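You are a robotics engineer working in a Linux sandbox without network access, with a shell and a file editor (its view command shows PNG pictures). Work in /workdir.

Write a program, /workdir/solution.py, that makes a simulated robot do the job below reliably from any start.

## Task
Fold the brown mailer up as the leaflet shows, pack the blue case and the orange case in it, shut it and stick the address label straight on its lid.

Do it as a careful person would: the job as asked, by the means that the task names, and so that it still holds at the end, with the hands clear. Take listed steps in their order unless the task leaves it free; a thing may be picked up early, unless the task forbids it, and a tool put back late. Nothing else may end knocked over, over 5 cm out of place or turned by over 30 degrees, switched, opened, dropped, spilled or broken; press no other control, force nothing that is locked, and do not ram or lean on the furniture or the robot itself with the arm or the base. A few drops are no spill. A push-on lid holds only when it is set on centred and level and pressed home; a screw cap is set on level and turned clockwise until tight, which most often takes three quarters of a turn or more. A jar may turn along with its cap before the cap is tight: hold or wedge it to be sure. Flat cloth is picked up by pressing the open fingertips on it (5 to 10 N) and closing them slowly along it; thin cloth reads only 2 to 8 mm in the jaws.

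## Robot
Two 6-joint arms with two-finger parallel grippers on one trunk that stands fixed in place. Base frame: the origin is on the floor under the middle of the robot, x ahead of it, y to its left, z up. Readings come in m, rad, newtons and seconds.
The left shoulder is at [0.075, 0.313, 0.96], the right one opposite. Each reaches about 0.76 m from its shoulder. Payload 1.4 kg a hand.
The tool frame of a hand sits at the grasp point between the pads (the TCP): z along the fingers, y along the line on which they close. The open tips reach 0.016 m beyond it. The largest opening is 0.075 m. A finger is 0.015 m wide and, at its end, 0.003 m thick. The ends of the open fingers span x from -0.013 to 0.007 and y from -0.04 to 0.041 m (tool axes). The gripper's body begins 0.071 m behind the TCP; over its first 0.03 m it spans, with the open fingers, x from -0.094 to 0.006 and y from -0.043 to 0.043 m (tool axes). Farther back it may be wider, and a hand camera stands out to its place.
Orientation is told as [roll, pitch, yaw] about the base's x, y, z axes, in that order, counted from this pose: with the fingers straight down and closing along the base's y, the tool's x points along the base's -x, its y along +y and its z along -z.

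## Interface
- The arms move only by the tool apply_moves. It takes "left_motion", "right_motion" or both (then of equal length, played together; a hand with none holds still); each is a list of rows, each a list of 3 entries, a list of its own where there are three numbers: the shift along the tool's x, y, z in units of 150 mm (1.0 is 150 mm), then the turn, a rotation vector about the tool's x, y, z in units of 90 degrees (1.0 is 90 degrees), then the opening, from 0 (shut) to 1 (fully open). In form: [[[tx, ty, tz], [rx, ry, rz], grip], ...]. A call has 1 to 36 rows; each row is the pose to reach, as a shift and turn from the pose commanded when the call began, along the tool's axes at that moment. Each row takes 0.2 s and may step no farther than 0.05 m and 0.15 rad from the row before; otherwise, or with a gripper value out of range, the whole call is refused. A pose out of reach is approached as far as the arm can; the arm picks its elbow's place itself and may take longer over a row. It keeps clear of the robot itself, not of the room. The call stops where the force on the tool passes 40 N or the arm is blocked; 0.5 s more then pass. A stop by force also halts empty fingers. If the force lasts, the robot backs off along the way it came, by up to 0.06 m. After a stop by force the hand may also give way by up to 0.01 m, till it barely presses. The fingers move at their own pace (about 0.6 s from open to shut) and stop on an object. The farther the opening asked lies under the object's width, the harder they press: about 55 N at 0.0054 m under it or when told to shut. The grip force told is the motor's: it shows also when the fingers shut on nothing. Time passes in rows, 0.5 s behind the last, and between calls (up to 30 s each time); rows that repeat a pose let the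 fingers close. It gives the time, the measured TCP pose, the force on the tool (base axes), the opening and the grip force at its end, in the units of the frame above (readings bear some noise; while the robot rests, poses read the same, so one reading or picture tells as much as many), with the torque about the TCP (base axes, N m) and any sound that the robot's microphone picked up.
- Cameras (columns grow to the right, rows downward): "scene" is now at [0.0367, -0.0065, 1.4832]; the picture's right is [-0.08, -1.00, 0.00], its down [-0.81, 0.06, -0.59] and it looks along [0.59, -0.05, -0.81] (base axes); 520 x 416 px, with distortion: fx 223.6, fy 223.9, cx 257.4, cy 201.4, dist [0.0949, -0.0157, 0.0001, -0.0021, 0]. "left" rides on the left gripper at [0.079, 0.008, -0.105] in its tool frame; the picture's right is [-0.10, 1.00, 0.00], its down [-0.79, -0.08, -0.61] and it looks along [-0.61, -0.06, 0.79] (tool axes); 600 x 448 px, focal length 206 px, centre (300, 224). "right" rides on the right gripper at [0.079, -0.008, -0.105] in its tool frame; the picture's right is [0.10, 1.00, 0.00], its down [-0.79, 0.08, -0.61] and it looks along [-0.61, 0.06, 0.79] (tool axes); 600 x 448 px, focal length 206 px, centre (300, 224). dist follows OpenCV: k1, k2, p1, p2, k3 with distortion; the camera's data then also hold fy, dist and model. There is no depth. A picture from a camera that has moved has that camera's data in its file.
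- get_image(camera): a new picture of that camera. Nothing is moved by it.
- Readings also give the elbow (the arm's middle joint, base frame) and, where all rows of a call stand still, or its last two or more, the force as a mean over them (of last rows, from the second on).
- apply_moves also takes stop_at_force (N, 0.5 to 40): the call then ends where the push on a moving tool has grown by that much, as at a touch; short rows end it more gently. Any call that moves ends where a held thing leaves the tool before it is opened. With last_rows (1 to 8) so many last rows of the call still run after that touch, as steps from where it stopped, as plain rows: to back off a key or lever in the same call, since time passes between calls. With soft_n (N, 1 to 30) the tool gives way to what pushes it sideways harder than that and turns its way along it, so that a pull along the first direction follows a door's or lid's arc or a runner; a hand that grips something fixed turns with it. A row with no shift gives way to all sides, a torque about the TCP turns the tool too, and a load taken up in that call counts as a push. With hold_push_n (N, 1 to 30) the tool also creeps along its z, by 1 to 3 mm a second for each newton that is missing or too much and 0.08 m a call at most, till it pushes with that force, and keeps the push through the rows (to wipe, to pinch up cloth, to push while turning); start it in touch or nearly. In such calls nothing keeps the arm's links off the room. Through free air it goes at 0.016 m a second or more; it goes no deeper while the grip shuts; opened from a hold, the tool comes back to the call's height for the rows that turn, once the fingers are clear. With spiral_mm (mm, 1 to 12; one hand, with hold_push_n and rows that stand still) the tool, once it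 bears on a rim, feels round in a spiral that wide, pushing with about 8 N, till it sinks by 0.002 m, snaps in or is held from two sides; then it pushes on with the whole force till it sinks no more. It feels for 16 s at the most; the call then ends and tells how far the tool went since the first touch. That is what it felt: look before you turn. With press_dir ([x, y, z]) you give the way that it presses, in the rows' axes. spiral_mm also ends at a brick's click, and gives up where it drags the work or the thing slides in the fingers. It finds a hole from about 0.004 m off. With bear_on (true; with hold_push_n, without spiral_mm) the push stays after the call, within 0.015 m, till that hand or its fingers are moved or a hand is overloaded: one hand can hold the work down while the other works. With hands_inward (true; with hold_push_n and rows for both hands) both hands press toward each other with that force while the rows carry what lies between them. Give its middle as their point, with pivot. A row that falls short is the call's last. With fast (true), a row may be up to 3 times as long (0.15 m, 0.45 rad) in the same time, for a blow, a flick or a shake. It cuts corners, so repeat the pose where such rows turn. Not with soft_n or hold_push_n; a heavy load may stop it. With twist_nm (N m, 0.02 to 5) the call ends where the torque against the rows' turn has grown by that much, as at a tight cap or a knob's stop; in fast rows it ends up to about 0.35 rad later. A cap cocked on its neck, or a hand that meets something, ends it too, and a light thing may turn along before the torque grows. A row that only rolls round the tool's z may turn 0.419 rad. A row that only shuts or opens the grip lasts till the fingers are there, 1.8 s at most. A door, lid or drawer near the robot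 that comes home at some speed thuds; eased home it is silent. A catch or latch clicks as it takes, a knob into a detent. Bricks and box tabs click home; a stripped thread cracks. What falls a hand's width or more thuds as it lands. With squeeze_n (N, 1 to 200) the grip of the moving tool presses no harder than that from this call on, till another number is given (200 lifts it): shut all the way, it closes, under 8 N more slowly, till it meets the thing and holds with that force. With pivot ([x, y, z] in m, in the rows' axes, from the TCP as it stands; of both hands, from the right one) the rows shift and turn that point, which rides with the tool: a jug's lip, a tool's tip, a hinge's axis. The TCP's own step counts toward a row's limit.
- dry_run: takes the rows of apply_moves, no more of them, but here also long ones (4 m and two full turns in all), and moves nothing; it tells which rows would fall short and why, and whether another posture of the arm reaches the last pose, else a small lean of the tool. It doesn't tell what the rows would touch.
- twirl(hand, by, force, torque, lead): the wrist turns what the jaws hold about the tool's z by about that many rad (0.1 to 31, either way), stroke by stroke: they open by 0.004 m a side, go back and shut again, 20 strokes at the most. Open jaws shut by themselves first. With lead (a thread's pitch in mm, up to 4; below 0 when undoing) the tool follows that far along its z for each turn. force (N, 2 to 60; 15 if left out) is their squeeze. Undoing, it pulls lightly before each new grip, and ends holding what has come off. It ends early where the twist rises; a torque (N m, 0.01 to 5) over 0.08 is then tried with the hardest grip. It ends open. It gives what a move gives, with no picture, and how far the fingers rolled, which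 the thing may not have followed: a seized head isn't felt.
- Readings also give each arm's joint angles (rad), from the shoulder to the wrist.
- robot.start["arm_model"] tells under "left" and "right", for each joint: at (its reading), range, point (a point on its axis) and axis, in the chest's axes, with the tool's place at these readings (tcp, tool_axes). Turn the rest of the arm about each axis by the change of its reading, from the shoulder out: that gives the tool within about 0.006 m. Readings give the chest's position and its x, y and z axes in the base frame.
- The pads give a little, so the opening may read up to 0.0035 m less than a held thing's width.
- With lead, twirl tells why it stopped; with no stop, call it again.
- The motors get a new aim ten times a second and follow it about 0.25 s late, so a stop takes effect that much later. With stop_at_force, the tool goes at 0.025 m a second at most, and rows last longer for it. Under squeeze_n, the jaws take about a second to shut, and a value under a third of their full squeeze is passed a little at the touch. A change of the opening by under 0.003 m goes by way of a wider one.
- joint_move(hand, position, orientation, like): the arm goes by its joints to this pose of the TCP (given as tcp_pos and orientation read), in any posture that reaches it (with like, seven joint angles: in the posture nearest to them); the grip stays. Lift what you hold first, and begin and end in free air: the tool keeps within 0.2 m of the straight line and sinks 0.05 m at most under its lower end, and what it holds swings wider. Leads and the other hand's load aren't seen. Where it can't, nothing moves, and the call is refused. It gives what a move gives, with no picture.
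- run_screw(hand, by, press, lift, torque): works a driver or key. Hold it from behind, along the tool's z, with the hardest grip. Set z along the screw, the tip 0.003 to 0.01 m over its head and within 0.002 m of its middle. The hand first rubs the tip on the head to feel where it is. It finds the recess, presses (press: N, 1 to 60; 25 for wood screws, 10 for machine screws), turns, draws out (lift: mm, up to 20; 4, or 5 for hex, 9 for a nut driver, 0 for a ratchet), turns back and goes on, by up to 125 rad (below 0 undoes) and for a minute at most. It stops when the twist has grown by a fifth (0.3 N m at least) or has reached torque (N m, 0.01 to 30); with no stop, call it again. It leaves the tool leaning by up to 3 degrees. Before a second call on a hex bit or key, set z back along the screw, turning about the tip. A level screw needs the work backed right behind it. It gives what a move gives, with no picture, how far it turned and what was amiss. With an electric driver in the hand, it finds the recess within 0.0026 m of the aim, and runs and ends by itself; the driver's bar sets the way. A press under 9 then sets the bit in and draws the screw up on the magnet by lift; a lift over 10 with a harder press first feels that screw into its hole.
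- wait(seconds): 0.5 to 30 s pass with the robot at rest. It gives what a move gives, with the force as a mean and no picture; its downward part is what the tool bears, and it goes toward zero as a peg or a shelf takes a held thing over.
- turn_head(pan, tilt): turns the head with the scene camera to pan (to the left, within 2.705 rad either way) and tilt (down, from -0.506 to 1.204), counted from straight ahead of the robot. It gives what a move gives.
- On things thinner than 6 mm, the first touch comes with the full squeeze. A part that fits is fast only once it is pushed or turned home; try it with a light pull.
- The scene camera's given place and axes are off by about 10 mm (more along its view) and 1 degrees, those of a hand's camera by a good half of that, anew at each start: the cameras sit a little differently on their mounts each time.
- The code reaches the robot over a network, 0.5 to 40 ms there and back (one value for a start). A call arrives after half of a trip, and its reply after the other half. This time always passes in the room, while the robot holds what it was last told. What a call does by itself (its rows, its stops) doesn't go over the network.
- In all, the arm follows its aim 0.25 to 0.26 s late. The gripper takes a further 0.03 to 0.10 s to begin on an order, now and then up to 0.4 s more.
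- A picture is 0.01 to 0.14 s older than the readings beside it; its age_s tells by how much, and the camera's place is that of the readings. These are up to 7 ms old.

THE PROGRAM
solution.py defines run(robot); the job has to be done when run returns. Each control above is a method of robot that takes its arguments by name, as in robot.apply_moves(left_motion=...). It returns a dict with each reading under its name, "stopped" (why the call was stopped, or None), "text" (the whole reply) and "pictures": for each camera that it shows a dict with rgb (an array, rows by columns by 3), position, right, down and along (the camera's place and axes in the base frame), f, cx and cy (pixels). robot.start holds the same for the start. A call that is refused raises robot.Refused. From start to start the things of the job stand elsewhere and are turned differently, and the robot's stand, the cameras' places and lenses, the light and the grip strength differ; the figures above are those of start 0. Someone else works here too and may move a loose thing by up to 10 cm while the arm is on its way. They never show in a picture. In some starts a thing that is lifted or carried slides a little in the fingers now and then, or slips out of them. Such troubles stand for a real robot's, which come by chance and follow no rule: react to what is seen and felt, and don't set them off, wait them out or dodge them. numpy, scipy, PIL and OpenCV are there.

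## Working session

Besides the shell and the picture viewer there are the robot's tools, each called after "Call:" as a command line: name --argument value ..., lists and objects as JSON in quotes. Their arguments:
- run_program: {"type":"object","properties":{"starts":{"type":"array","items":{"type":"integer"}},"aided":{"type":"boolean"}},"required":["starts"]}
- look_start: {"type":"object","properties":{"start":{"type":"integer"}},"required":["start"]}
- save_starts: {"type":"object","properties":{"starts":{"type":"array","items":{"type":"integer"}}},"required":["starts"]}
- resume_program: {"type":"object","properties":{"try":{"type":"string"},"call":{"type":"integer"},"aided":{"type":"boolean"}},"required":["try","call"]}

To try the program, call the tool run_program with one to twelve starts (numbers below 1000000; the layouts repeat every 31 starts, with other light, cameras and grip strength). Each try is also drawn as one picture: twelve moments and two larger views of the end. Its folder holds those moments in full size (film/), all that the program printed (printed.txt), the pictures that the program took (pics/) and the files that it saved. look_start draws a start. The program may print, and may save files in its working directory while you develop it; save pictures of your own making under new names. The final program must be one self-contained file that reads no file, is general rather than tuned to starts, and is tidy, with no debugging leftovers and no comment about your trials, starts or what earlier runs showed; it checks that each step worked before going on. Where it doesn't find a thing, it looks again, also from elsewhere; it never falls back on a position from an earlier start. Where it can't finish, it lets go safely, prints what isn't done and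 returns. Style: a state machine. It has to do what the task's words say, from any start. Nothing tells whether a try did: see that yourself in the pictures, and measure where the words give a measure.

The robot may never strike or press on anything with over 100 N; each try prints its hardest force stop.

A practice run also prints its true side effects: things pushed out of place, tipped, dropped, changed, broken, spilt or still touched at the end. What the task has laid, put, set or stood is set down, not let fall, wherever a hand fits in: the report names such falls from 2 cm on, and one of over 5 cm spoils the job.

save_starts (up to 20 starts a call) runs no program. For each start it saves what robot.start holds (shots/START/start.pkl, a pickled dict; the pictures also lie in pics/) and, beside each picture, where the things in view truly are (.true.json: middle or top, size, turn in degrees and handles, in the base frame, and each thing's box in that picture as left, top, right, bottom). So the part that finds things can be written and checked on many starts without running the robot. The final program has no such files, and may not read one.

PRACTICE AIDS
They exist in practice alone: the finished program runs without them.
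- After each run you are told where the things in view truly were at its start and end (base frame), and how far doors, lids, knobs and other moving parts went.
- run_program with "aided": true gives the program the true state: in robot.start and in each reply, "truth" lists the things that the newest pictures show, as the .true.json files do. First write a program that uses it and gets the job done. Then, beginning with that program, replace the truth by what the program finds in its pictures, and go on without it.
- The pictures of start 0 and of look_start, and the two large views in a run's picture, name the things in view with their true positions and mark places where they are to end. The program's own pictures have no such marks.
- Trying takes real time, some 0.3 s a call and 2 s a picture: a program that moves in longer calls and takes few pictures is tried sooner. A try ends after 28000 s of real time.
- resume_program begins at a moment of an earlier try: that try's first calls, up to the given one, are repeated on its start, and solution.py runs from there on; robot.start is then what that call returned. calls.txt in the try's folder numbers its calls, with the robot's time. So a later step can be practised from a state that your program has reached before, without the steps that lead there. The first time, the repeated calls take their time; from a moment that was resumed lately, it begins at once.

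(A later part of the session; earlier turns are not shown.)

```bash
cd /workdir; for s in 0 1 2 3 4 5 6 7 8 9 10 11; do echo "== $s"; ./l $s | grep -E "FAIL|DONE" | cut -c1-330; ./l $s | grep STATE | tail -1 | cut -c1-60; done
```

```text
== 0
 606 FAIL Trouble("a pose is out of the right arm's reach") [('fold_wings', 2040), ('hold_flap', 2025), ('shut', 1524), ('run', 910), ('run_both', 913), ('move', 254), ('order', 217)] back 84 flap 6 front 82 lbe 89 lfe 8
 561 STATE fold_wings #292 at <x 486 y 109 yaw -78 front 82 
== 1
 323 FAIL Trouble("the mailer doesn't look as it should") [('left_ears', 1890), ('measure', 1476)] back 100 front 92 lfe 72
 290 STATE left_ears #135 at <x 420 y 27 yaw -92 front 90 ba
== 2
 108 FAIL Trouble('the orange case is out of reach') [('clear_cases', 1743), ('move_case', 1661), ('take_case', 1649), ('pull_case', 1632)] 
 108 STATE clear_cases #55 at <x 381 yaw 253 y 57>  cpu 35
== 3
 411 FAIL Trouble("the left side didn't roll over") [('left_side', 1964), ('seat_side', 1939)] back 84 front 91 lbe 90 lfe 90 li 92 lo 90 lt 76
 365 STATE left_side #179 at <x 434 y -75 yaw -79 front 92 b
== 4
 349 FAIL Trouble("the left side didn't roll over") [('left_side', 1964), ('seat_side', 1939)] back 70 front 90 lfe 90 lt 22
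 298 STATE left_side #156 at <x 436 y 52 yaw -113 front 92 b
== 5
 766 DONE back 91 flap 88 front 82 lbe 89 lfe 89 li 97 lo 90 lt 82 lw 94 lid 91 rbe 89 rfe 90 ri 98 ro 90 rt 81 rw 100
 733 STATE stick_label #407 at <x 482 y 88 yaw -78 front 88 
== 6
 664 FAIL Trouble("a pose is out of the left arm's reach") [('tuck_lid', 2069), ('go', 919), ('route', 541)] back 85 flap 7 front 82 lbe 89 lfe 89 li 97 lo 89 lt 82 lw 100 lid 39 rbe 89 rfe 89 ri 96 ro 89 rt 83 rw 101
 664 STATE tuck_lid #369 at <x 583 y 108 yaw -83 front 82 ba
== 7
 203 FAIL Trouble('a move was stopped: stopped in row 2 (right hand): the force on the tool passed its limit at 40 N (the readings are from after the stop); the [('pinch_side', 1800), ('scoop_side', 1787), ('run', 910), 
 177 STATE pinch_side #77 at <x 410 yaw 281 y 55>  cpu 36
== 8
 359 FAIL Trouble("the mailer doesn't look as it should") [('left_side', 1955), ('measure', 1476)] back 56 front 90 lbe 32 lfe 82 li 10 lo 22 lt 11
 349 STATE left_side #183 at <x 459 y 43 yaw -73 front 92 ba
== 9
 359 FAIL Trouble("the mailer doesn't look as it should") [('left_side', 1955), ('measure', 1476)] back 55 front 91 lbe 26 lfe 85 li 10 lo 18 lt 12
 349 STATE left_side #182 at <x 434 y 57 yaw -106 front 92 b
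== 10
 408 FAIL Trouble("the left side didn't roll over") [('left_side', 1964), ('seat_side', 1939)] back 82 front 90 lbe 4 lfe 92 lo 3 lt 22
 364 STATE left_side #182 at <x 388 y 53 yaw -106 front 92 b
== 11
 189 FAIL Trouble('a move was stopped: stopped in row 15 (left hand): the force on the tool passed its limit at 40 N (the readings are from after the stop); the [('slide_blank', 1754), ('slide_stroke', 1698), ('run_both'
 163 STATE slide_blank #74 at <x 413 yaw 37 y 58>  cpu 32
```

View /workdir/runs/097_start5/film.png

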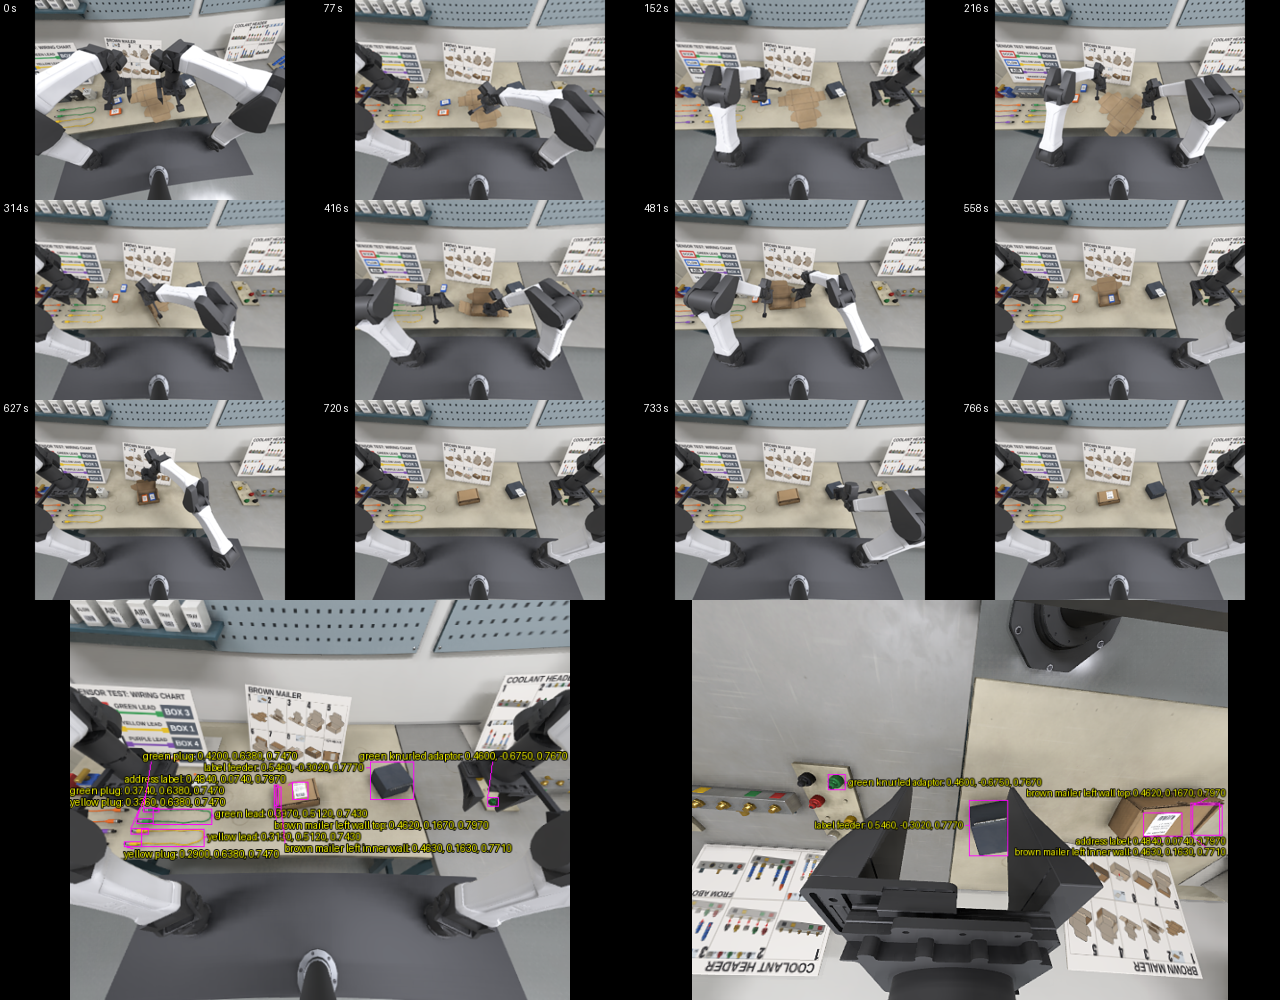

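```bash
cd /workdir; cat src/c_model.py src/d_plan.py src/g_poses.py
```

```text
# ---------------------------------------------------------------- shapes of the mailer and the arms

CARD = 0.003
FLOOR_X, FLOOR_Y, EAR_X, WALL = 83.3, 49.4, 80.0, 55.2
LID_X, LID_Y, FLAP_Y = 72.0, 104.7, 200.2


def both_ways(half):
    return half + [(-x, y) for x, y in half[::-1] if x]


def panel_table():
    """Each panel: its parent, a point and the axis of its crease, and its outline in the flat blank (mm)."""
    panels = {
        "floor": (None, (0, FLOOR_Y), -EX, both_ways([(FLOOR_X, -FLOOR_Y), (FLOOR_X, FLOOR_Y)])),
        "front": ("floor", (0, -FLOOR_Y), -EX, both_ways([(0, -93.5), (8, -97), (12, -104), (80, -104), (80, -FLOOR_Y)])),
        "back": ("floor", (0, FLOOR_Y), EX, both_ways([(80, FLOOR_Y), (80, LID_Y)])),
        "lid": ("back", (0, LID_Y), EX, both_ways([(LID_X, LID_Y), (LID_X, FLAP_Y)])),
        "flap": ("lid", (0, FLAP_Y), EX, both_ways([(67.3, FLAP_Y), (67.3, 225), (64.5, 237), (57, 245), (45, 248)]))}
    ear = [(80, 52.7), (120, 52.7), (124.3, 57), (124.3, 87), (100, 101), (80, 102.5)]
    at_sides = {
        "front ear": ("front", EAR_X, [(x, -y) for x, y in ear[::-1]]),
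        "back ear": ("back", EAR_X, ear),
        "outer": ("floor", FLOOR_X, [(FLOOR_X, -51.2), (138.5, -51.2), (138.5, 51.2), (FLOOR_X, 51.2)]),
        "top": ("outer", 138.5, [(138.5, -47), (145, -47), (145, 47), (138.5, 47)]),
        "inner": ("top", 145, [(145, -46.7), (198.3, -44), (198.3, -9), (201, -9), (201, 9), (198.3, 9), (198.3, 44), (145, 46.7)]),
        "wing": ("lid", LID_X, [(72, 107), (80, 108), (90, 113.5), (105, 128.5), (117, 147), (117, 176.5), (72, 193)])}
    for hand in HANDS:
        s = -SIDE[hand]
        for name, (parent, crease, outline) in at_sides.items():
            parent = parent if parent in panels else hand + " " + parent
            panels[hand + " " + name] = (parent, (s * crease, 0), -s * EY, [(s * x, y) for x, y in outline[::s]])
    return {name: (parent, np.array([*point, 500 * CARD]) / 1000, axis, np.array([[x, y, 500 * CARD] for x, y in outline]) / 1000)
            for name, (parent, point, axis, outline) in panels.items()}


PANELS = panel_table()


class Thing:
    """Something on the table: its place in metres, its turns and folds in degrees. Its own points are in millimetres."""

    def __init__(self, **state):
        self.state = state
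        self.middle = np.array([self["x"], self["y"], TABLE + self["z"]])
        self.R = rot_z(self["yaw"] * DEG) @ rot_y(self["roll"] * DEG) @ rot_x(self["pitch"] * DEG)

    def __getitem__(self, name):
        return self.state.get(name, 0.0)

    def but(self, changes=None, **more):
        return type(self)(**self.state | (changes or {}) | more)

    def at(self, x, y, z):
        return self.middle + self.way(x, y, z) / 1000

    def way(self, x, y, z):
        return self.R @ np.array([x, y, z], float)

    def own(self, point):
        return (point - self.middle) @ self.R * 1000

    def placed(self, own, point, yaw):
        """The thing turned to a yaw, with one of its own points at a point of the table."""
        x, y = np.array(point[:2]) - rot_z(yaw * DEG)[:2, :2] @ own / 1000
        return self.but(x=x, y=y, yaw=yaw)

    def toward(self, other, t):
        return self.but(x=self["x"] + (other["x"] - self["x"]) * t, y=self["y"] + (other["y"] - self["y"]) * t,
                        yaw=self["yaw"] + wrap(other["yaw"] - self["yaw"], 360) * t)


class Block(Thing):
    """A box that stands on its middle point."""
    SIZE = np.zeros(3)

    def slabs(self):
        """The plates that it is made of: their axes, origin, outline in their middle plane and thickness."""
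        corners = np.array([(1, -1, 1), (1, 1, 1), (-1, 1, 1), (-1, -1, 1)]) * self.SIZE / 2
        return [(self.R, self.middle, corners, self.SIZE[2])]

    def distance(self, points):
        own = (points - self.middle) @ self.R
        out = np.c_[abs(own[:, :2]) - self.SIZE[:2] / 2, own[:, 2] - self.SIZE[2]]
        return np.linalg.norm(np.maximum(out, 0), axis=1) + np.minimum(out.max(1), 0)


class Case(Block):
    SIZE = np.array([0.044, 0.078, 0.017])


class Feeder(Block):
    SIZE = np.array([0.12, 0.118, 0.075])


class Label(Block):
    SIZE = np.array([0.05, 0.07, 0.0004])


class Mailer(Thing):
    """The blank with its folds. Its x runs to its right side, its y to the lid. "plate" lifts the floor off the back wall.
    With "propped", its height is such that its lowest corner touches the table."""

    def __init__(self, **state):
        super().__init__(**state)
        if self["propped"]:
            self.middle[2] += TABLE + CARD / 2 - min((outline @ R[2] + t[2]).min() for R, t, outline, _ in self.slabs())
            del self.frames

    @cached_property
    def frames(self):
        """For each panel the turn and shift that take it from the flat blank to its place in the room."""
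        frames = {None: (self.R, self.middle)}
        for name, (parent, point, axis, _) in PANELS.items():
            R, t = frames[parent]
            angle = self[name] + (self["plate"] if name in ("floor", "back") else 0)
            turn = rot(axis * angle * DEG)
            frames[name] = R @ turn, t + R @ (point - turn @ point)
        del frames[None]
        return frames

    def slabs(self):
        return [(R, t, PANELS[name][3], CARD) for name, (R, t) in self.frames.items()]

    def on(self, panel, x, y, z=1.5):
        """Where a point of the flat blank is now, and the axes of its panel."""
        R, t = self.frames[panel]
        return R @ [x, y, z] / 1000 + t, R


def polygon_distance(points, outline):
    """Distance of plane points from a polygon, below zero inside it."""
    a, d = outline[None, :, :2], (np.roll(outline, -1, 0) - outline)[None, :, :2]
    w = points[:, None, :2] - a
    t = np.clip(np.sum(w * d, 2) / np.sum(d * d, 2), 0, 1)
    distance = np.linalg.norm(w - t[..., None] * d, axis=2).min(1)
    crossing = ((w[..., 1] < 0) != (w[..., 1] < d[..., 1])) & (w[..., 0] < w[..., 1] * d[..., 0] / (d[..., 1] + 1e-12))
    return np.where(crossing.sum(1) % 2, -distance, distance)


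def clearing(way, mailer, panel):
    """How far beside a panel the fingers pass through its plane; below zero if they pierce it."""
    R, t = mailer.frames[panel]
    tip, back = (way.tip - t) @ R, -way.R[:, 2] @ R
    length = (CARD / 2 - tip[2]) / (back[2] + 1e-9)
    return polygon_distance((tip + back * length)[None], PANELS[panel][3])[0] if 0 < length < 0.08 else 1.0


def finger_balls():
    """Balls (x, y, z, radius) that fill one finger, with its pad in the plane y = 0."""
    balls = []
    for z, flare in ((14.5, -7), (11, -11), (6, -16), (0, -21), (-8, -28), (-18, -37), (-30, -49), (-44, -66), (-60, -90)):
        r = min(1.5 + 0.13 * (14.5 - z), 11)
        balls += [(x, r, z, r) for x in np.linspace(flare + r, 6 - r, 2 + int((6 - flare) / (2 * r + 2)))]
    return np.array(balls + [(x, 11, -78, 13) for x in np.linspace(-81, -7, 4)]) / 1000


FINGER_BALLS = finger_balls()
HAND_BALLS = np.array([(x, y, -86, 16) for x in (-78, -55, -32, -10) for y in (-28, -9, 9, 28)]
                      + [(-44, 0, z, 31) for z in (-112, -135, -160, -185)]
                      + [(x, 0, -105, 12) for x in (0, 20, 40, 60)] + [(82, 0, -115, 27)]) / 1000
CAMERA_BALL = 2 * len(FINGER_BALLS) + len(HAND_BALLS) - 1


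def arm_balls(hand, way):
    """Balls that fill an arm at a waypoint."""
    finger = FINGER_BALLS + [0, way.grip * OPENING / 2, 0, 0]
    balls = np.vstack([finger, finger * [1, -1, 1, 1], HAND_BALLS])
    balls[:, :3] = balls[:, :3] @ way.R.T + way.p
    points, axes = chain(hand, joints_for(hand, way.p, way.R))[2:]
    outward = SIDE[hand] * axes[4]
    links = [(*(points[4] + outward * d), 0.033) for d in (0.04, 0.065)] + [(*(points[3] + points[4]) / 2 + outward * 0.035, 0.036)]
    links += [(*(points[3] + (points[2] - points[3]) * t), 0.042 + 0.015 * t) for t in np.linspace(0, 1, 8)]
    return np.vstack([balls, links])


def gap_between(a, b):
    return (np.linalg.norm(a[:, None, :3] - b[None, :, :3], axis=2) - a[:, 3:] - b[:, 3]).min()


# ---------------------------------------------------------------- finding a way through the room

PARK = {h: Way([0.3, 0.42 * SIDE[h], 1.0], DOWN, 1.0) for h in HANDS}
TRUNK_X, TRUNK_Z = 0.18, 0.888


def best_of(options, gaps_of, enough):
    """Of some (cost, option) pairs the one that gains most: its least gap, up to enough, less its cost. Also that gap."""
    best, gain, room = None, -np.inf, -np.inf
    for cost, option in sorted(options, key=lambda pair: pair[0]):
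        if enough - cost <= gain:
            break
        least = enough
        for gap in gaps_of(option):
            least = min(least, gap)
            if least - cost <= gain:
                break
        else:
            best, gain, room = option, least - cost, least
    return best, room


class Space:
    """What one arm has to keep clear of."""

    def __init__(self, arm, blocks, mailer=None, other=None):
        self.arm, self.hand, self.blocks = arm, arm.hand, dict(blocks)
        self.frames = mailer.frames if mailer else {}
        self.other = arm_balls(OTHER[arm.hand], other) if other else None

    def gaps(self, way):
        """The room that is left at a waypoint, to each thing."""
        balls = arm_balls(self.hand, way)
        points, radius = balls[:, :3], balls[:, 3]
        gaps = {"joints": 0.4 * self.arm.joint_margin(way), "table": (points[:, 2] - radius).min() - TABLE,
                "trunk": (np.maximum(points[:, 0] - TRUNK_X, points[:, 2] - TRUNK_Z) - radius).min(),
                "shoulder": np.hypot(*(balls[CAMERA_BALL, :2] - shoulder(self.hand)[:2])) - 0.1}
        for name, block in self.blocks.items():
            gaps[name] = (block.distance(points) - radius).min()
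        for name, (R, t) in self.frames.items():
            own = (points - t) @ R
            height = abs(own[:, 2] - CARD / 2)
            near = height - radius < 0.04
            if near.any():
                aside = np.maximum(polygon_distance(own[near], PANELS[name][3]), 0)
                gaps[name] = (np.hypot(aside, height[near]) - radius[near]).min() - CARD / 2
        if self.other is not None:
            gaps["other arm"] = gap_between(balls, self.other) - 0.01
        return gaps

    def gap(self, way, but=()):
        return min(gap for name, gap in self.gaps(way).items() if name not in but)

    def line(self, a, b):
        """Waypoints from one pose to another: straight for the tool when they are close, else for the joints."""
        qa, qb = joints_for(self.hand, a.p, a.R), joints_for(self.hand, b.p, b.R)
        n = int(max(np.linalg.norm(b.p - a.p) / 0.025, abs(qb - qa).max() / 0.09)) + 1
        steps = np.linspace(0, 1, n + 1)[1:]
        if abs(qb - qa).max() < 0.9 and np.allclose(a.R, b.R):
            return [a.toward(b, t) for t in steps]
        return [Way(*chain(self.hand, qa + (qb - qa) * t)[:2], a.grip + (b.grip - a.grip) * t) for t in steps]

    def route(self, start, goal, margin=0.02):
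        """A short clear chain of lines between two poses: by way of poses above and behind them, else of random ones."""
        if self.arm.joint_margin(goal) < -0.02:
            raise Trouble("a pose is out of the %s arm's reach" % self.hand)
        ends = [(end, min(margin, self.gap(end) - 0.002)) for end in (start, goal)]

        def clear(way):
            return self.gap(way) >= min([margin] + [gap + 0.1 * np.linalg.norm(way.p - end.p) for end, gap in ends])

        detours = [end.but(EZ * up - end.R[:, 2] * back + EY * SIDE[self.hand] * out) for end in (start, goal)
                   for up, back, out in ((0.04, 0, 0), (0, 0.05, 0), (0.04, 0.08, 0), (0.1, 0, 0), (0.05, 0.02, 0.1))]
        detours += [Way([x, y * SIDE[self.hand], z], DOWN, goal.grip) for x, y, z in ((0.3, 0.42, 1.0), (0.33, 0.25, 0.95))]
        nodes, checked = [start, goal], {}
        random = np.random.default_rng(0)
        qa, qb = joints_for(self.hand, start.p, start.R), joints_for(self.hand, goal.p, goal.R)
        for spread in (0.1, 0.2, 0.3, 0.5, 0.7, 0):
            nodes += [way for way in detours if clear(way)]
            ways = self._search(nodes, checked, clear)
            if ways:
                return ways
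            detours = [Way(*chain(self.hand, np.clip(qa + (qb - qa) * t + random.normal(0, spread, 6), Q_LOW + 0.08, Q_HIGH - 0.08))[:2],
                           goal.grip) for t in np.clip(random.uniform(-0.3, 1.3, 30), 0, 1)]

    def _search(self, nodes, checked, clear):
        """The shortest way from the first node to the second, testing lines only as they come into question."""
        joints = np.array([joints_for(self.hand, way.p, way.R) for way in nodes]) * [1.5, 1.5, 1.5, 1, 1, 0.4]
        cost = np.linalg.norm(joints[:, None] - joints, axis=2) + 0.2
        for leg in checked:
            if not checked[leg]:
                cost[leg] = np.inf
        for _ in range(120):
            length, before = dijkstra(cost, indices=0, return_predecessors=True)
            if not np.isfinite(length[1]):
                break
            legs, i = [], 1
            while i:
                legs.insert(0, (before[i], i))
                i = before[i]
            for leg in legs:
                if leg not in checked:
                    ways = self.line(nodes[leg[0]], nodes[leg[1]])
                    order = sorted(range(len(ways)), key=lambda k: (k % 4, k))
                    checked[leg] = ways if all(clear(ways[k]) for k in order) else None
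                if not checked[leg]:
                    cost[leg] = np.inf
                    break
            else:
                return [way for leg in legs for way in checked[leg]]


# ---------------------------------------------------------------- waypoints on the mailer (degrees and millimetres)

FRONT_GRASP = (42, 19, 33)
HANG = {"roll": 17, "pitch": -32}
SIDE_SWING = {"left": 25, "right": 28}


def heading(azimuth, rise, swing=0, camera=1):
    """Tool axes with one pad above the other: the wrist lies toward an azimuth, raised, then swung toward the camera's side."""
    return rot_z(azimuth * DEG) @ aim(lean(90 - rise, 0), EY * camera) @ rot_y(-swing * DEG)


def across(hand, forward, outward):
    """Tool axes with the jaws across the front and back of the box, leaning to its front and to the hand's own side."""
    s = -SIDE[hand]
    return rot_x(forward * DEG) @ rot_y(s * outward * DEG) @ aim(-EZ, s * EX)


def astride(hand, outward, forward):
    """Tool axes with the jaws across a side wall, leaning to the hand's own side and to the front."""
    return rot_y(-SIDE[hand] * outward * DEG) @ rot_x(forward * DEG) @ aim(-EZ, -EY)


def finger_toward(R, way):
    return np.sign(R[:, 1] @ way)


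def turned(way, point, vector, shift=(0, 0, 0)):
    Q = rot(vector)
    return Way(point + Q @ (way.p - point) + shift, Q @ way.R, way.grip, way.push)


def side_folds(hand, outer, rolled):
    """The folds of a side: its outer wall, and the two creases that roll the inner wall over it."""
    return {hand + " outer": outer, hand + " top": rolled / 2, hand + " inner": rolled / 2}


def side_done(hand):
    return side_folds(hand, 90, 180) | {hand + " front ear": 89, hand + " back ear": 89, "back": 83}


def end_way(m, lift, r, tilt, grip, above=0, inward=0, up=0, down=0):
    """The left hand's lower fingertip at the end of the flat left side, which is lifted by an angle."""
    along, normal = rot_y(lift * DEG) @ -EX, rot_y(lift * DEG) @ EZ
    R = m.R @ heading(180, 90 - tilt)
    return at_tip(m.at(*[-FLOOR_X, -24, 1.5] + along * r + normal * above), R, grip, finger_toward(R, -EZ),
                  m.way(*normal * up - along * inward - EZ * down))


def hanging(m):
    """The blank as it hangs from the left hand, with its flap on the table and its front wall up in the air."""
    return m.but(HANG, propped=1)


def lifted_way(m):
    """The left hand holding the hanging blank by the end of its left side."""
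    return at_tip(m.at(-184, -22, 8), m.R @ rot_x(-2 * DEG) @ heading(180, 3), push=(0, 0, 0.3))


def front_way(m, grasp, push=(0, 0)):
    """The right hand on the front wall, wherever the folds put that. The push is to the back and up."""
    x, r, swing = grasp
    point, Q = m.on("front", x, -FLOOR_Y - r)
    return at_tip(point, Q @ heading(-90, 0, swing), push=m.way(0, *push))


def spun(m, to, t):
    """The mailer part of the way to another place, turning about the middle of its back crease."""
    return m.placed((0, FLOOR_Y), m.at(0, FLOOR_Y, 0) * (1 - t) + to.at(0, FLOOR_Y, 0) * t, m["yaw"] + (to["yaw"] - m["yaw"]) * t)


def swung_back(m, to, t):
    """The mailer, held by its front wall, part of the way from being creased to another place: it turns first."""
    place = m.placed((0, FLOOR_Y), spun(m, to, t ** 4).at(0, FLOOR_Y, 0), m["yaw"] + (to["yaw"] - m["yaw"]) * t)
    return place.but(plate=84 - 36 * t ** 0.5, front=2, z=0.01)


def side_way(m, hand, outer, rolled, tilt, r=38, y=-8, off=6, above=0, grip=0, press=0, pull=(0, 0)):
    """A fingertip on the outside of a side's inner wall, r from its crease. The pull is outward and up."""
    s = -SIDE[hand]
    point, Q = m.but(side_folds(hand, outer, rolled)).on(hand + " inner", s * (145 + r), y, -off)
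    R = m.R @ astride(hand, tilt, SIDE_SWING[hand])
    return at_tip(point + EZ * above / 1000, R, grip, finger_toward(R, m.R @ rot_y(s * tilt * DEG) @ EX * -s),
                  Q[:, 2] * press + m.way(s * pull[0], 0, pull[1]))


def side_grip(m, hand, grip=0, down=0):
    """The jaws round a finished side wall."""
    return at_tip(m.at(-SIDE[hand] * 80, 0, 14), m.R @ astride(hand, 0, 25), grip, push=-EZ * down)


def case_grip(case, grip):
    """The jaws round a case, leaning along it so that they can go down into the box with it."""
    return at_tip(case.at(0, 0, 8), case.R @ astride("left", 0, 25), grip)


def flap_grip(m, hand, tilt, r, grip, push=(0, 0)):
    """The jaws round the tuck flap, r from its crease. The push is to the back and up."""
    return at_tip(m.on("flap", -SIDE[hand] * 25, FLAP_Y + r)[0], m.R @ across(hand, tilt, 30), grip, push=m.way(0, *push))


def flap_press(m, tilt, grip, off=2, press=0, down=0):
    """The left hand's front fingertip on the outside of the tuck flap."""
    point, Q = m.on("flap", -12, FLAP_Y + 37, -off)
    R = m.R @ across("left", tilt, 35)
    return at_tip(point, R, grip, finger_toward(R, m.way(0, -1, 0)), Q[:, 2] * press - EZ * down)


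def flap_span(m, tilt, r, down, forward=0):
    """The left hand's front fingertip on the tuck flap and its other one on the lid, which keeps the flap bent."""
    point, (crease, Q) = m.on("flap", -12, FLAP_Y + r, 0)[0], m.on("lid", -12, FLAP_Y, 0)
    R = m.R @ across("left", tilt, 35)
    front = finger_toward(R, m.way(0, -1, 0))
    gap = (crease - point) @ Q[:, 2] / (-front * R[:, 1] @ Q[:, 2])
    return at_tip(point, R, gap / OPENING, front, m.way(0, -forward, -down))


def lid_press(m, off=0, press=0):
    """The right hand's closed fingertips on the lid."""
    point, Q = m.on("lid", 45, LID_Y + 75, -off)
    return at_tip(point, m.R @ across("right", 0, 40), push=Q[:, 2] * press)


def label_way(thing, hold, point, grip, rise=25, down=0):
    """The right hand as it holds the label (swing, camera's side), at a point in the label's own frame or in the box's."""
    swing, camera = hold
    return at_tip(thing.at(*point), thing.R @ heading(-90, rise, swing * camera, camera), grip, push=-EZ * down)


def wipe_way(m, x, y, z, down=0):
    return at_tip(m.at(x, y, z), m.R @ aim(lean(30, 160), -EX), push=-EZ * down)
```

```bash
cd /workdir; cat src/f_cell.py src/h_layout.py
```

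```text
# ---------------------------------------------------------------- the robot at its table

CASES = ("blue", "orange")
FINGER_ENDS = np.array([[0.005, -0.039, TIP], [0.005, 0.039, TIP]])
SHIFT_PER_WRIST_OFFSET = np.array([0.19, 0, -0.04])
LOOSE = {"x": 0.006, "y": 0.006, "yaw": 3}
ADRIFT = {"x": 0.008, "y": 0.008, "z": 0.012, "yaw": 2, "roll": 3, "pitch": 3}


def lean(tilt, toward):
    """The way that the fingers point when the wrist leans by some degrees toward an azimuth."""
    return rot_z(toward * DEG) @ rot_y(tilt * DEG) @ -EZ


def leanings(tilts, step=20):
    """Tool axes of many kinds, each with how far it leans."""
    return [(tilt, aim(lean(tilt, toward), rot_z(camera * DEG)[:, 0])) for tilt in tilts
            for toward in (range(0, 360, step) if tilt else [0]) for camera in range(0, 360, step)]


def camera_of(picture):
    return np.array(picture["position"], float), np.array([picture["right"], picture["down"], picture["along"]], float).T


class Cell(Rig):
    """The robot together with what it knows of the things on its table."""

    def __init__(self, robot):
        super().__init__(robot)
        self.mailer = self.bench = self.feeder = self.label = self.scene_camera = None
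        self.cases, self.warmth, self.lens = {}, {}, {}
        for hand in HANDS:
            (p, R), (at, axes) = self[hand].read, camera_of(robot.start["pictures"][hand])
            self.lens[hand] = R.T @ (at - p), R.T @ axes

    # ------------------------------------------------------------ going places

    def obstacles(self, but=()):
        things = self.cases | {"feeder": self.feeder, "bench": self.bench}
        return {name: thing for name, thing in things.items() if thing is not None and name not in but}

    def space(self, hand, mailer=None, other=None, but=()):
        return Space(self[hand], self.obstacles(but), None if "mailer" in but else mailer or self.mailer,
                     None if "other arm" in but else other or self[OTHER[hand]].now)

    def run(self, hand, *ways, **options):
        """Lead one hand through waypoints that nothing should stop it on."""
        self.run_both({hand: list(ways)}, **options)

    def run_both(self, paths, **options):
        if not self.move(paths, **options):
            raise Trouble("a move was stopped: %s" % (self.reply["stopped"] or "out of reach"))

    def go(self, hand, way, margin=0.02, **space):
        """Take a hand to a waypoint through free air."""
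        space, start = self.space(hand, **space), self[hand].goal
        ways = space.route(start, way, margin) or space.route(start, way, margin / 3) or space.route(start, way, -0.003)
        if not ways:
            raise Trouble("the %s arm finds no clear way" % hand)
        self.run(hand, *ways, step=0.045, turn=0.14)

    def park(self, *hands):
        for hand in hands or HANDS:
            if np.linalg.norm(self[hand].goal.p - PARK[hand].p) > 0.01:
                self.go(hand, PARK[hand])

    # ------------------------------------------------------------ looking

    def camera_at(self, hand, p, R):
        """Where a hand's camera is when its tool is at a pose."""
        arm, (at, axes) = self[hand], self.lens[hand]
        return p + R @ (arm.mount_p + arm.mount_R @ at), R @ arm.mount_R @ axes

    def look(self, camera="scene"):
        reply = self.robot.get_image(camera=camera)
        picture = reply["pictures"][camera]
        if camera == "scene":
            p, R = self.scene_camera or camera_of(picture)
        else:
            p, R = self.camera_at(camera, *self[camera].pose)
        view = View(picture, p, R, self.warmth.get(camera), np.vstack([arm_balls(h, self[h].now) for h in HANDS]))
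        if view.warmth is None:
            view.warmth = self.warmth[camera] = table_warmth(view)
        dev_view(self, camera, view, reply)  #DEV
        return view

    def find_blank(self, view, free):
        """Look for the flat blank anywhere on the table."""
        rough, _ = search(view, Mailer(x=0.42), view.evidence("card"), range(0, 360, 6), (0.15, 0.7), (-0.35, 0.4), step=0.005)
        return Fit(rough, [view], free)

    def find_case(self, name, view, x=(0.15, 0.78), y=(-0.35, 0.55)):
        start = Case(x=np.mean(x), y=np.mean(y))
        rough, filled = search(view, start, view.evidence(name), range(0, 180, 12), x, y, height=0.012, step=0.003)
        fit = Fit(rough, [view], {"x": 0.004, "y": 0.004, "yaw": 8}, name)
        note("case", name, "filled %.2f" % filled, fit)  #DEV
        return fit.thing if filled > 0.15 and fit.count > 12 and fit.share > 0.28 else None

    def find_label(self, view):
        """The white label on the dark feeder, from which it stands out toward the robot."""
        feeder, filled = search(view, Feeder(x=0.5, y=-0.3), view.evidence("dark"), range(0, 90, 10),
                                (self.bench.edge + 0.07, 0.78), (-0.5, 0.1), height=0.05)
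        rough, bright = search(view, Label(x=feeder["x"], y=feeder["y"], z=0.075), view.evidence("bright"), range(-175, 0, 10),
                               (feeder["x"] - 0.07, feeder["x"]), (feeder["y"] - 0.06, feeder["y"] + 0.06), height=0.075, step=0.003)
        fit = Fit(rough, [view], {"x": 0.004, "y": 0.004, "yaw": 6}, "bright")
        note("label filled %.2f %.2f" % (filled, bright), fit)  #DEV
        if filled < 0.05 or bright < 0.25 or fit.share < 0.5:
            raise Trouble("the label isn't to be seen")
        self.set_label(fit.thing)

    def set_label(self, label):
        x, y, _ = label.at(0, 48, 0)
        self.label, self.feeder = label, Feeder(x=x, y=y, yaw=label["yaw"])

    def survey(self, view):
        """Find the cases, the label with its feeder and the rest of what stands on the table."""
        for name in CASES:
            self.cases[name] = self.find_case(name, view)
        self.bench = Bench(view, [])
        self.find_label(view)
        things = [thing for thing in (self.mailer, self.feeder, self.label, *self.cases.values()) if thing]
        self.bench = Bench(view, things)

    # ------------------------------------------------------------ learning where the hands and cameras truly are

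    def sighting_poses(self, hand, count):
        """Postures as different as can be from which a hand's camera sees much of the blank."""
        space, random = self.space(hand, other=PARK[OTHER[hand]]), np.random.default_rng(1)
        rim, poses = carried(self.mailer.slabs(), *rim_of(self.mailer, 0.03)[:2]), []
        for _ in range(6000):
            tip = self.mailer.at(0, 40, 0) + random.uniform([-0.17, -0.12, 0.07], [0.12, 0.3, 0.17]) * [1, SIDE[hand], 1]
            way = at_tip(tip, aim(lean(random.uniform(0, 70), random.uniform(0, 360)), random.normal(size=3) * [1, 1, 0]), 1.0)
            at, axes = self.camera_at(hand, way.p, way.R)
            x, y, z = ((rim - at) @ axes).T
            seen = (z > 0.08) & (z < 0.4) & (abs(x) < 1.3 * z) & (y > -z) & (y < 0.25 * abs(x) - 0.1 * z)
            if seen.mean() > 0.5 and space.gap(way) > 0.04:
                poses.append(way)
                if len(poses) == 8 * count:
                    break
        if len(poses) < count:
            raise Trouble("the %s hand finds too few places to look at the blank from" % hand)
        joints = np.array([joints_for(hand, way.p, way.R) for way in poses]) * [1.5, 1, 1, 1, 1.5, 0.7]
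        apart = np.linalg.norm(joints[:, None] - joints, axis=2)
        chosen, tour = [apart.sum(1).argmin()], []
        while len(chosen) < count:
            chosen.append(apart[chosen].min(0).argmax())
        while chosen:
            tour.append(min(chosen, key=lambda k: apart[tour[-1], k] if tour else 0))
            chosen.remove(tour[-1])
        return [poses[k] for k in tour]

    def sight_blank(self, view):
        """The pose of a view's camera in the blank's own frame, or None if the blank isn't well seen."""
        m = self.mailer
        rough, _ = search(view, m, view.evidence("card"), range(-9, 10, 3), (m["x"] - 0.08, m["x"] + 0.08),
                          (m["y"] - 0.08, m["y"] + 0.08), step=0.005)
        for start in (m, rough):
            fit = Fit(start, [view], ADRIFT)
            fit = Fit(fit.thing, [view], {name: size / 2 for name, size in ADRIFT.items()})
            if fit.count > 90 and fit.share > 0.8:
                return fit.thing.own(view.p) / 1000, fit.thing.R.T @ view.R

    def calibrate(self, count=11):
        """Work out the errors of the joints and of the cameras' mounts from many pictures of the flat blank."""
        shots, tips = [], {(hand, finger): [] for hand in HANDS for finger in (0, 1)}
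        first = self.sight_blank(self.look())
        for hand in HANDS:
            for way in self.sighting_poses(hand, count):
                self.go(hand, way, margin=0.035)
                view = self.look(hand)
                shots.append([hand, sagged(hand, joints_for(hand, *self[hand].read)), view, None])
                for finger in (0, 1):
                    pixel = fingertip(view.rgb, finger)
                    if pixel is not None:
                        tips[hand, finger].append((pixel - view.centre) / view.focal)
            self.park(hand)
        last = self.sight_blank(self.look())
        if not first or not last or np.linalg.norm(first[0] - last[0]) > 0.012:
            raise Trouble("the blank didn't lie still while it was looked at")
        for _ in range(3):
            for shot in shots:
                hand, q, view, sighting = shot
                view.p, view.R = self.camera_by_joints(hand, q)
                shot[3] = sighting or self.sight_blank(view)
            self.solve_errors([(hand, q, *sighting) for hand, q, _, sighting in shots if sighting], tips)
            if all(shot[3] for shot in shots):
                break
        note("sightings", [sum(1 for shot in shots if shot[0] == h and shot[3]) for h in HANDS], [len(t) for t in tips.values()])  #DEV
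        if not all(tips.values()) or any(sum(1 for shot in shots if shot[0] == h and shot[3]) < 6 for h in HANDS):
            raise Trouble("the hands' cameras saw too little")
        self.scene_camera = self.mailer.at(*last[0] * 1000), self.mailer.R @ last[1]

    def camera_by_joints(self, hand, q):
        p, R = chain(hand, q + self[hand].offsets)[:2]
        return self.camera_at(hand, p + self[hand].shift, R)

    def solve_errors(self, sightings, tips):
        """Fit the blank's place and each arm's joint offsets, shift and camera mount to the sightings and the fingertips."""
        def adopt(values):
            for arm, v in zip(self.arms.values(), values[3:].reshape(2, 15)):
                arm.offsets, arm.shift = v[:6], v[6:9] + v[3] * SHIFT_PER_WRIST_OFFSET
                arm.mount_p, arm.mount_R = v[9:12], rot(v[12:])
            self.mailer = self.mailer.but(x=values[0], y=values[1], yaw=values[2])

        def misses(values):
            adopt(values)
            out = [(values - usual) / spread]
            for hand, q, at, axes in sightings:
                p, R = self.camera_by_joints(hand, q)
                turn = rotvec(R @ (self.mailer.R @ axes).T)
                out += [(p - self.mailer.at(*at * 1000) + np.cross(turn, -EZ * at[2])) / 0.001, turn / (0.3 * DEG)]
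            for (hand, finger), seen in tips.items():
                if seen:
                    p, R = self.camera_at(hand, np.zeros(3), np.eye(3))
                    end = (FINGER_ENDS[finger] - p) @ R
                    out.append((end[:2] / end[2] - np.median(seen, 0)) / 0.0015)
            return np.concatenate(out)

        usual = np.r_[self.mailer["x"], self.mailer["y"], self.mailer["yaw"], np.tile(np.r_[USUAL_OFFSETS, USUAL_SHIFT, np.zeros(6)], 2)]
        spread = np.r_[0.03, 0.03, 3, np.tile([0.008, 0.008, 0.012, 0.05, 0.03, 0.04] + [0.004] * 3 + [0.008] * 3 + [0.012] * 3, 2)]
        solution = least_squares(misses, usual, x_scale=spread, loss="soft_l1", f_scale=1.5, max_nfev=20)
        adopt(solution.x)
        note("solved rms %.2f" % np.sqrt(np.mean(solution.fun ** 2)), *[(np.degrees(a.offsets), a.shift * 1e3) for a in self.arms.values()])  #DEV
        for arm in self.arms.values():
            arm.goal = Way(*arm.pose, arm.goal.grip)


# ---------------------------------------------------------------- choosing where on the table each piece of work is done

WALLS_UP = {"front": 90, "back": 75}
BOXED = side_done("left") | side_done("right") | {"front": 82}
WINGS_IN = {"left wing": 95, "right wing": 95}
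SHUT = BOXED | WINGS_IN | {"front": 88, "back": 90, "lid": 90, "flap": 90}
LABEL_X = 18
BLANK_MIDDLE = np.array([0.0, 40.0])


def scoop_scenes(m, before):
    for r, tilt in ((123, 10), (124, 42), (98, 62)):
        yield m, {"left": end_way(m, 0, r, tilt, 0.3, above=-1)}


def handover_scenes(m, before):
    way = front_way(hanging(m).but(front=4), FRONT_GRASP).but(grip=0.9)
    yield hanging(m), {"left": lifted_way(hanging(m)), "right": way}
    yield hanging(m), {"left": lifted_way(hanging(m)).back(0.05, 0.6), "right": way.back(0.06)}
    for t in (0.3, 0.6):
        yield before.toward(m, t).but({name: angle * t for name, angle in HANG.items()}, propped=1), {}


def held_up(m):
    """A scene with the mailer in the right hand."""
    return m, {"right": front_way(m, FRONT_GRASP)}


def raising_scenes(m, before):
    for plate, front in ((20, 8), (50, 3), (84, 2)):
        yield held_up(m.but(plate=plate, front=front))
    yield held_up(before.toward(m, 0.6).but(pitch=-25, roll=6, propped=1))


def creasing_scenes(m, before):
    for plate in (84, 115, 150):
        yield held_up(m.but(plate=plate))
    for t in (0.25, 0.5, 0.75):
        yield held_up(spun(before, m, t).but(plate=80, z=0.008))


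def left_scenes(m, before):
    yield from side_scenes(m, "left")
    yield held_up(m.but(front=8, plate=36))
    for t in (0.3, 0.6, 0.8, 1):
        yield held_up(swung_back(before, m, t))


def right_scenes(m, before):
    yield from side_scenes(m, "right")
    yield before.toward(m, 0.5).but(WALLS_UP | side_done("left"), z=0.012), {}


def side_scenes(m, hand):
    m = m.but(WALLS_UP | (side_done("left") if hand == "right" else {}))
    holder = {"right": front_way(m, FRONT_GRASP)} if hand == "left" else {"left": side_grip(m, "left")}
    yield m, holder | {hand: side_way(m, hand, 0, 0, 60, r=78, above=20)}
    for outer, rolled, tilt, grip in ((50, 0, 42, 0), (92, 30, 5, 0), (92, 95, 0, 0.8), (92, 180, 0, 0.2)):
        yield m.but(side_folds(hand, outer, rolled)), {hand: side_way(m, hand, outer, rolled, tilt, grip=grip)}


def closing_scenes(m, before):
    m = m.but(BOXED)
    for hand in HANDS:
        yield m, {hand: flap_grip(m.but(flap=10), hand, 25, 14, 0.8).back(0.05)}
    yield m, {"right": flap_grip(m.but(lid=-24, flap=118), "right", 85, 12, 0)}
    yield m, {"left": flap_press(m.but(flap=60), 5, 1, off=25)}
    yield m, {"left": flap_span(m.but(back=90, lid=73, flap=104), 20, 26, 0), "right": lid_press(m.but(lid=84))}
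    for x in (-30, 30):
        yield m, {"left": case_grip(Case(x=m.at(x, 0, 0)[0], y=m.at(x, 0, 0)[1], yaw=m["yaw"]), 0.7)}
    yield m, {"left": wipe_way(m, LABEL_X, 30, 58)}


def labelling_scenes(m, hold):
    for point, rise in (((LABEL_X, -50, 75), 25), ((LABEL_X, -14, 62), 25), ((LABEL_X, -8, 120), 30)):
        yield m, {"right": label_way(m, hold, point, 0.16, rise)}


# For each piece of work: where the mailer best lies for it (x, y, yaw), and some moments of it and of the way there.
STATIONS = {
    "scoop": ((0.43, 0.08, -70), scoop_scenes),
    "handover": ((0.42, 0.07, -65), handover_scenes),
    "raising": ((0.425, 0.08, -66), raising_scenes),
    "creasing": ((0.385, 0.153, -150), creasing_scenes),
    "left": ((0.432, 0.05, -78), left_scenes),
    "right": ((0.44, 0.12, -85), right_scenes),
    "closing": ((0.41, 0.06, -78), closing_scenes)}


def rim_points(thing, step=0.02):
    slabs = thing.slabs()
    corners = [outline @ R.T + t for R, t, outline, _ in slabs]
    return np.vstack(corners + [carried(slabs, *rim_of(thing, step)[:2])])


BLANK_RIM = rim_points(Mailer(), 0.03) - [0, 0, TABLE]


def blank_between(a, b, t):
    """The flat blank part of the way between two places, turning about its middle."""
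    return a.placed(BLANK_MIDDLE, a.at(*BLANK_MIDDLE, 0) * (1 - t) + b.at(*BLANK_MIDDLE, 0) * t, a["yaw"] + (b["yaw"] - a["yaw"]) * t)


def strokes_between(a, b):
    """The places at which the strokes end that slide the blank from one place to another."""
    n = max(abs(b["yaw"] - a["yaw"]) / 52, np.linalg.norm(b.at(*BLANK_MIDDLE, 0) - a.at(*BLANK_MIDDLE, 0)) / 0.17)
    return [blank_between(a, b, k / np.ceil(n)) for k in range(1, int(np.ceil(n)) + 1)] if n > 0.02 else []


def swept(places):
    """The blank's rim all along its way through some places."""
    steps = [blank_between(a, b, t) for a, b in zip(places, places[1:]) for t in (0.2, 0.4, 0.6, 0.8, 1)]
    return [BLANK_RIM @ m.R.T + m.middle for m in steps]


class Layout(Cell):
    """The robot with a plan of its table."""

    def __init__(self, robot):
        super().__init__(robot)
        self.stations = {}
        self.label_hold = self.label_rise = None

    def scenes(self, name, m):
        names = list(STATIONS)
        yield from STATIONS[name][1](m, self.stations.get(names[names.index(name) - 1]))
        if name == "closing":
            yield from labelling_scenes(m.but(SHUT), self.label_hold)

    def choose_label_hold(self, boxes):
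        """A way to pinch the label that has room at the feeder, and also over a box in one of some places."""
        space = self.space("right", but=("mailer", "other arm", "feeder", *CASES))
        options = [(1e-4 * abs(swing) + 1e-4 * abs(rise - 25) + 0.001 * (camera < 0), ((swing, camera), rise))
                   for swing in (-20, 0, 20, 40) for camera in (1, -1) for rise in (15, 25, 35, 45)]

        def gaps(option):
            hold, rise = option
            for point in ((0, -62, 13), (0, -24, 1), (0, -10, 75)):
                way = label_way(self.label, hold, point, 0.5, rise)
                yield min(space.gap(way, ["joints"]), 0.1 * self["right"].joint_margin(way))
            yield 0.1 * max(min(self["right"].joint_margin(ways["right"]) for _, ways in labelling_scenes(m, hold)) for m in boxes)

        (self.label_hold, self.label_rise), room = best_of(options, gaps, 0.02)
        note("label hold", self.label_hold, self.label_rise, "room %.0f" % (room * 1000))  #DEV

    def scene_gaps(self, scenes, but=()):
        """The room that the mailer and the arms have in some scenes: to other things, to the joints' stops and on the table."""
        things = self.obstacles(but)
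        for m, ways in scenes:
            for hand, way in ways.items():
                yield 0.012 + 0.15 * self[hand].joint_margin(way) if self[hand].joint_margin(way) > 0 else self[hand].joint_margin(way)
                yield Space(self[hand], things).gap(way, ("table", "joints"))
                if way.tip[2] < TABLE + 0.012 and hand == "left":
                    yield way.tip[0] - self.bench.edge
            rim = rim_points(m, 0.04)
            yield min(thing.distance(rim).min() for thing in things.values())
            yield min(m.at(x, -FLOOR_Y, 0)[0] for x in (-FLOOR_X, FLOOR_X)) - self.bench.edge + 0.025 + m.middle[2] - TABLE + m["plate"]

    def choose_station(self, name, but=()):
        x, y, yaw = STATIONS[name][0]
        options = [(0.06 * np.hypot(dx, 0.6 * dy) + 1.5e-4 * abs(turn), Mailer(x=x + dx, y=y + dy, yaw=yaw + turn))
                   for dx in np.arange(-0.075, 0.08, 0.015) for dy in np.arange(-0.125, 0.13, 0.025) for turn in range(-35, 22, 7)]
        self.stations[name], room = best_of(options, lambda m: self.scene_gaps(self.scenes(name, m), but), 0.025)
        note("station", name, self.stations[name], "room %.0f" % (room * 1000))  #DEV

    def slide_path(self, but=()):
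        """The places through which the blank slides to the first station in few strokes and clear of everything."""
        start, goal, things = self.mailer, self.stations["scoop"], self.obstacles(but).values()
        options, short = [], wrap(goal["yaw"] - start["yaw"], 360)
        for turn in (short, short - 360 * np.sign(short)) if abs(short) > 120 else (short,):
            end = goal.but(yaw=start["yaw"] + turn)
            stops = [[]] + [[start.placed(BLANK_MIDDLE, (x, y), start["yaw"] + turn * t) for t in shares]
                            for x in np.arange(0.37, 0.55, 0.035) for y in np.arange(-0.04, 0.22, 0.035) for shares in ((0.2,), (0.5,), (0, 1))]
            for places in ([start, *between, end] for between in stops):
                path = [start] + [m for a, b in zip(places, places[1:]) for m in strokes_between(a, b)]
                length = sum(np.linalg.norm(b.at(*BLANK_MIDDLE, 0) - a.at(*BLANK_MIDDLE, 0)) for a, b in zip(path, path[1:]))
                options.append((0.003 * len(path) + 0.02 * length, path))

        def gaps(path):
            yield min(m.at(*BLANK_MIDDLE, 0)[0] for m in path[1:] or path) - self.bench.edge - 0.05
            for k, rim in enumerate(swept(path)):
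                yield min(thing.distance(rim).min() for thing in things) + (0.008 if k == 0 else 0)

        path, room = best_of(options, gaps, 0.02)
        note("slide path", *path[1:], "room %.0f" % (room * 1000))  #DEV
        return path

    def work_balls(self):
        """Balls that fill what the mailer and the hands will sweep near the table."""
        parts = [np.c_[rim, np.zeros(len(rim))] for rim in swept(self.slide_path(but=CASES))]
        for name, station in self.stations.items():
            for m, ways in self.scenes(name, station):
                rim = rim_points(m)
                parts += [np.c_[rim, np.zeros(len(rim))]] + [arm_balls(hand, way) for hand, way in ways.items()]
        balls = np.vstack(parts)
        return balls[balls[:, 2] - balls[:, 3] < TABLE + 0.05]

    def case_room(self, name, case, mailer):
        """The room that the left hand has for taking up a case from the end that it leans to."""
        space = self.space("left", mailer, but=(name, "other arm"))
        ways = [case_grip(case, 0.9).but(EZ * up) for up in (0, 0.05)]
        flat = [panel for panel, (R, t) in space.frames.items() if R[2, 2] > 0.99 and t[2] < TABLE + 0.004]
        return min(space.gap(way, ["table"] + flat) for way in ways)

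    def parking_place(self, name, balls):
        """A place for a case that is out of the way, and from which it can be packed later."""
        case, box, rim = self.cases[name], self.stations["closing"].but(BOXED), rim_points(self.mailer)
        others = self.obstacles([name]).values()
        options = [(0.01 * np.hypot(x - case["x"], y - case["y"]) + 3e-5 * abs(yaw + 90), Case(x=x, y=y, yaw=yaw))
                   for x in np.arange(self.bench.edge + 0.04, 0.68, 0.015) for y in np.arange(0.1, 0.56, 0.015) for yaw in (-150, -120, -90, -60, -35)]

        def gaps(place):
            yield (place.distance(balls[:, :3]) - balls[:, 3]).min()
            yield place.distance(rim).min()
            corners = rim_points(place)
            yield min(thing.distance(corners - EZ * 0.006).min() for thing in others) + 0.005
            yield corners[:, 0].min() - self.bench.edge + 0.015
            yield self.case_room(name, place, box) + 0.008
            yield self.case_room(name, place, self.mailer) + 0.008

        place, room = best_of(options, gaps, 0.025)
        note("parking", name, place, "room %.0f" % (room * 1000))  #DEV
        return place, room
```

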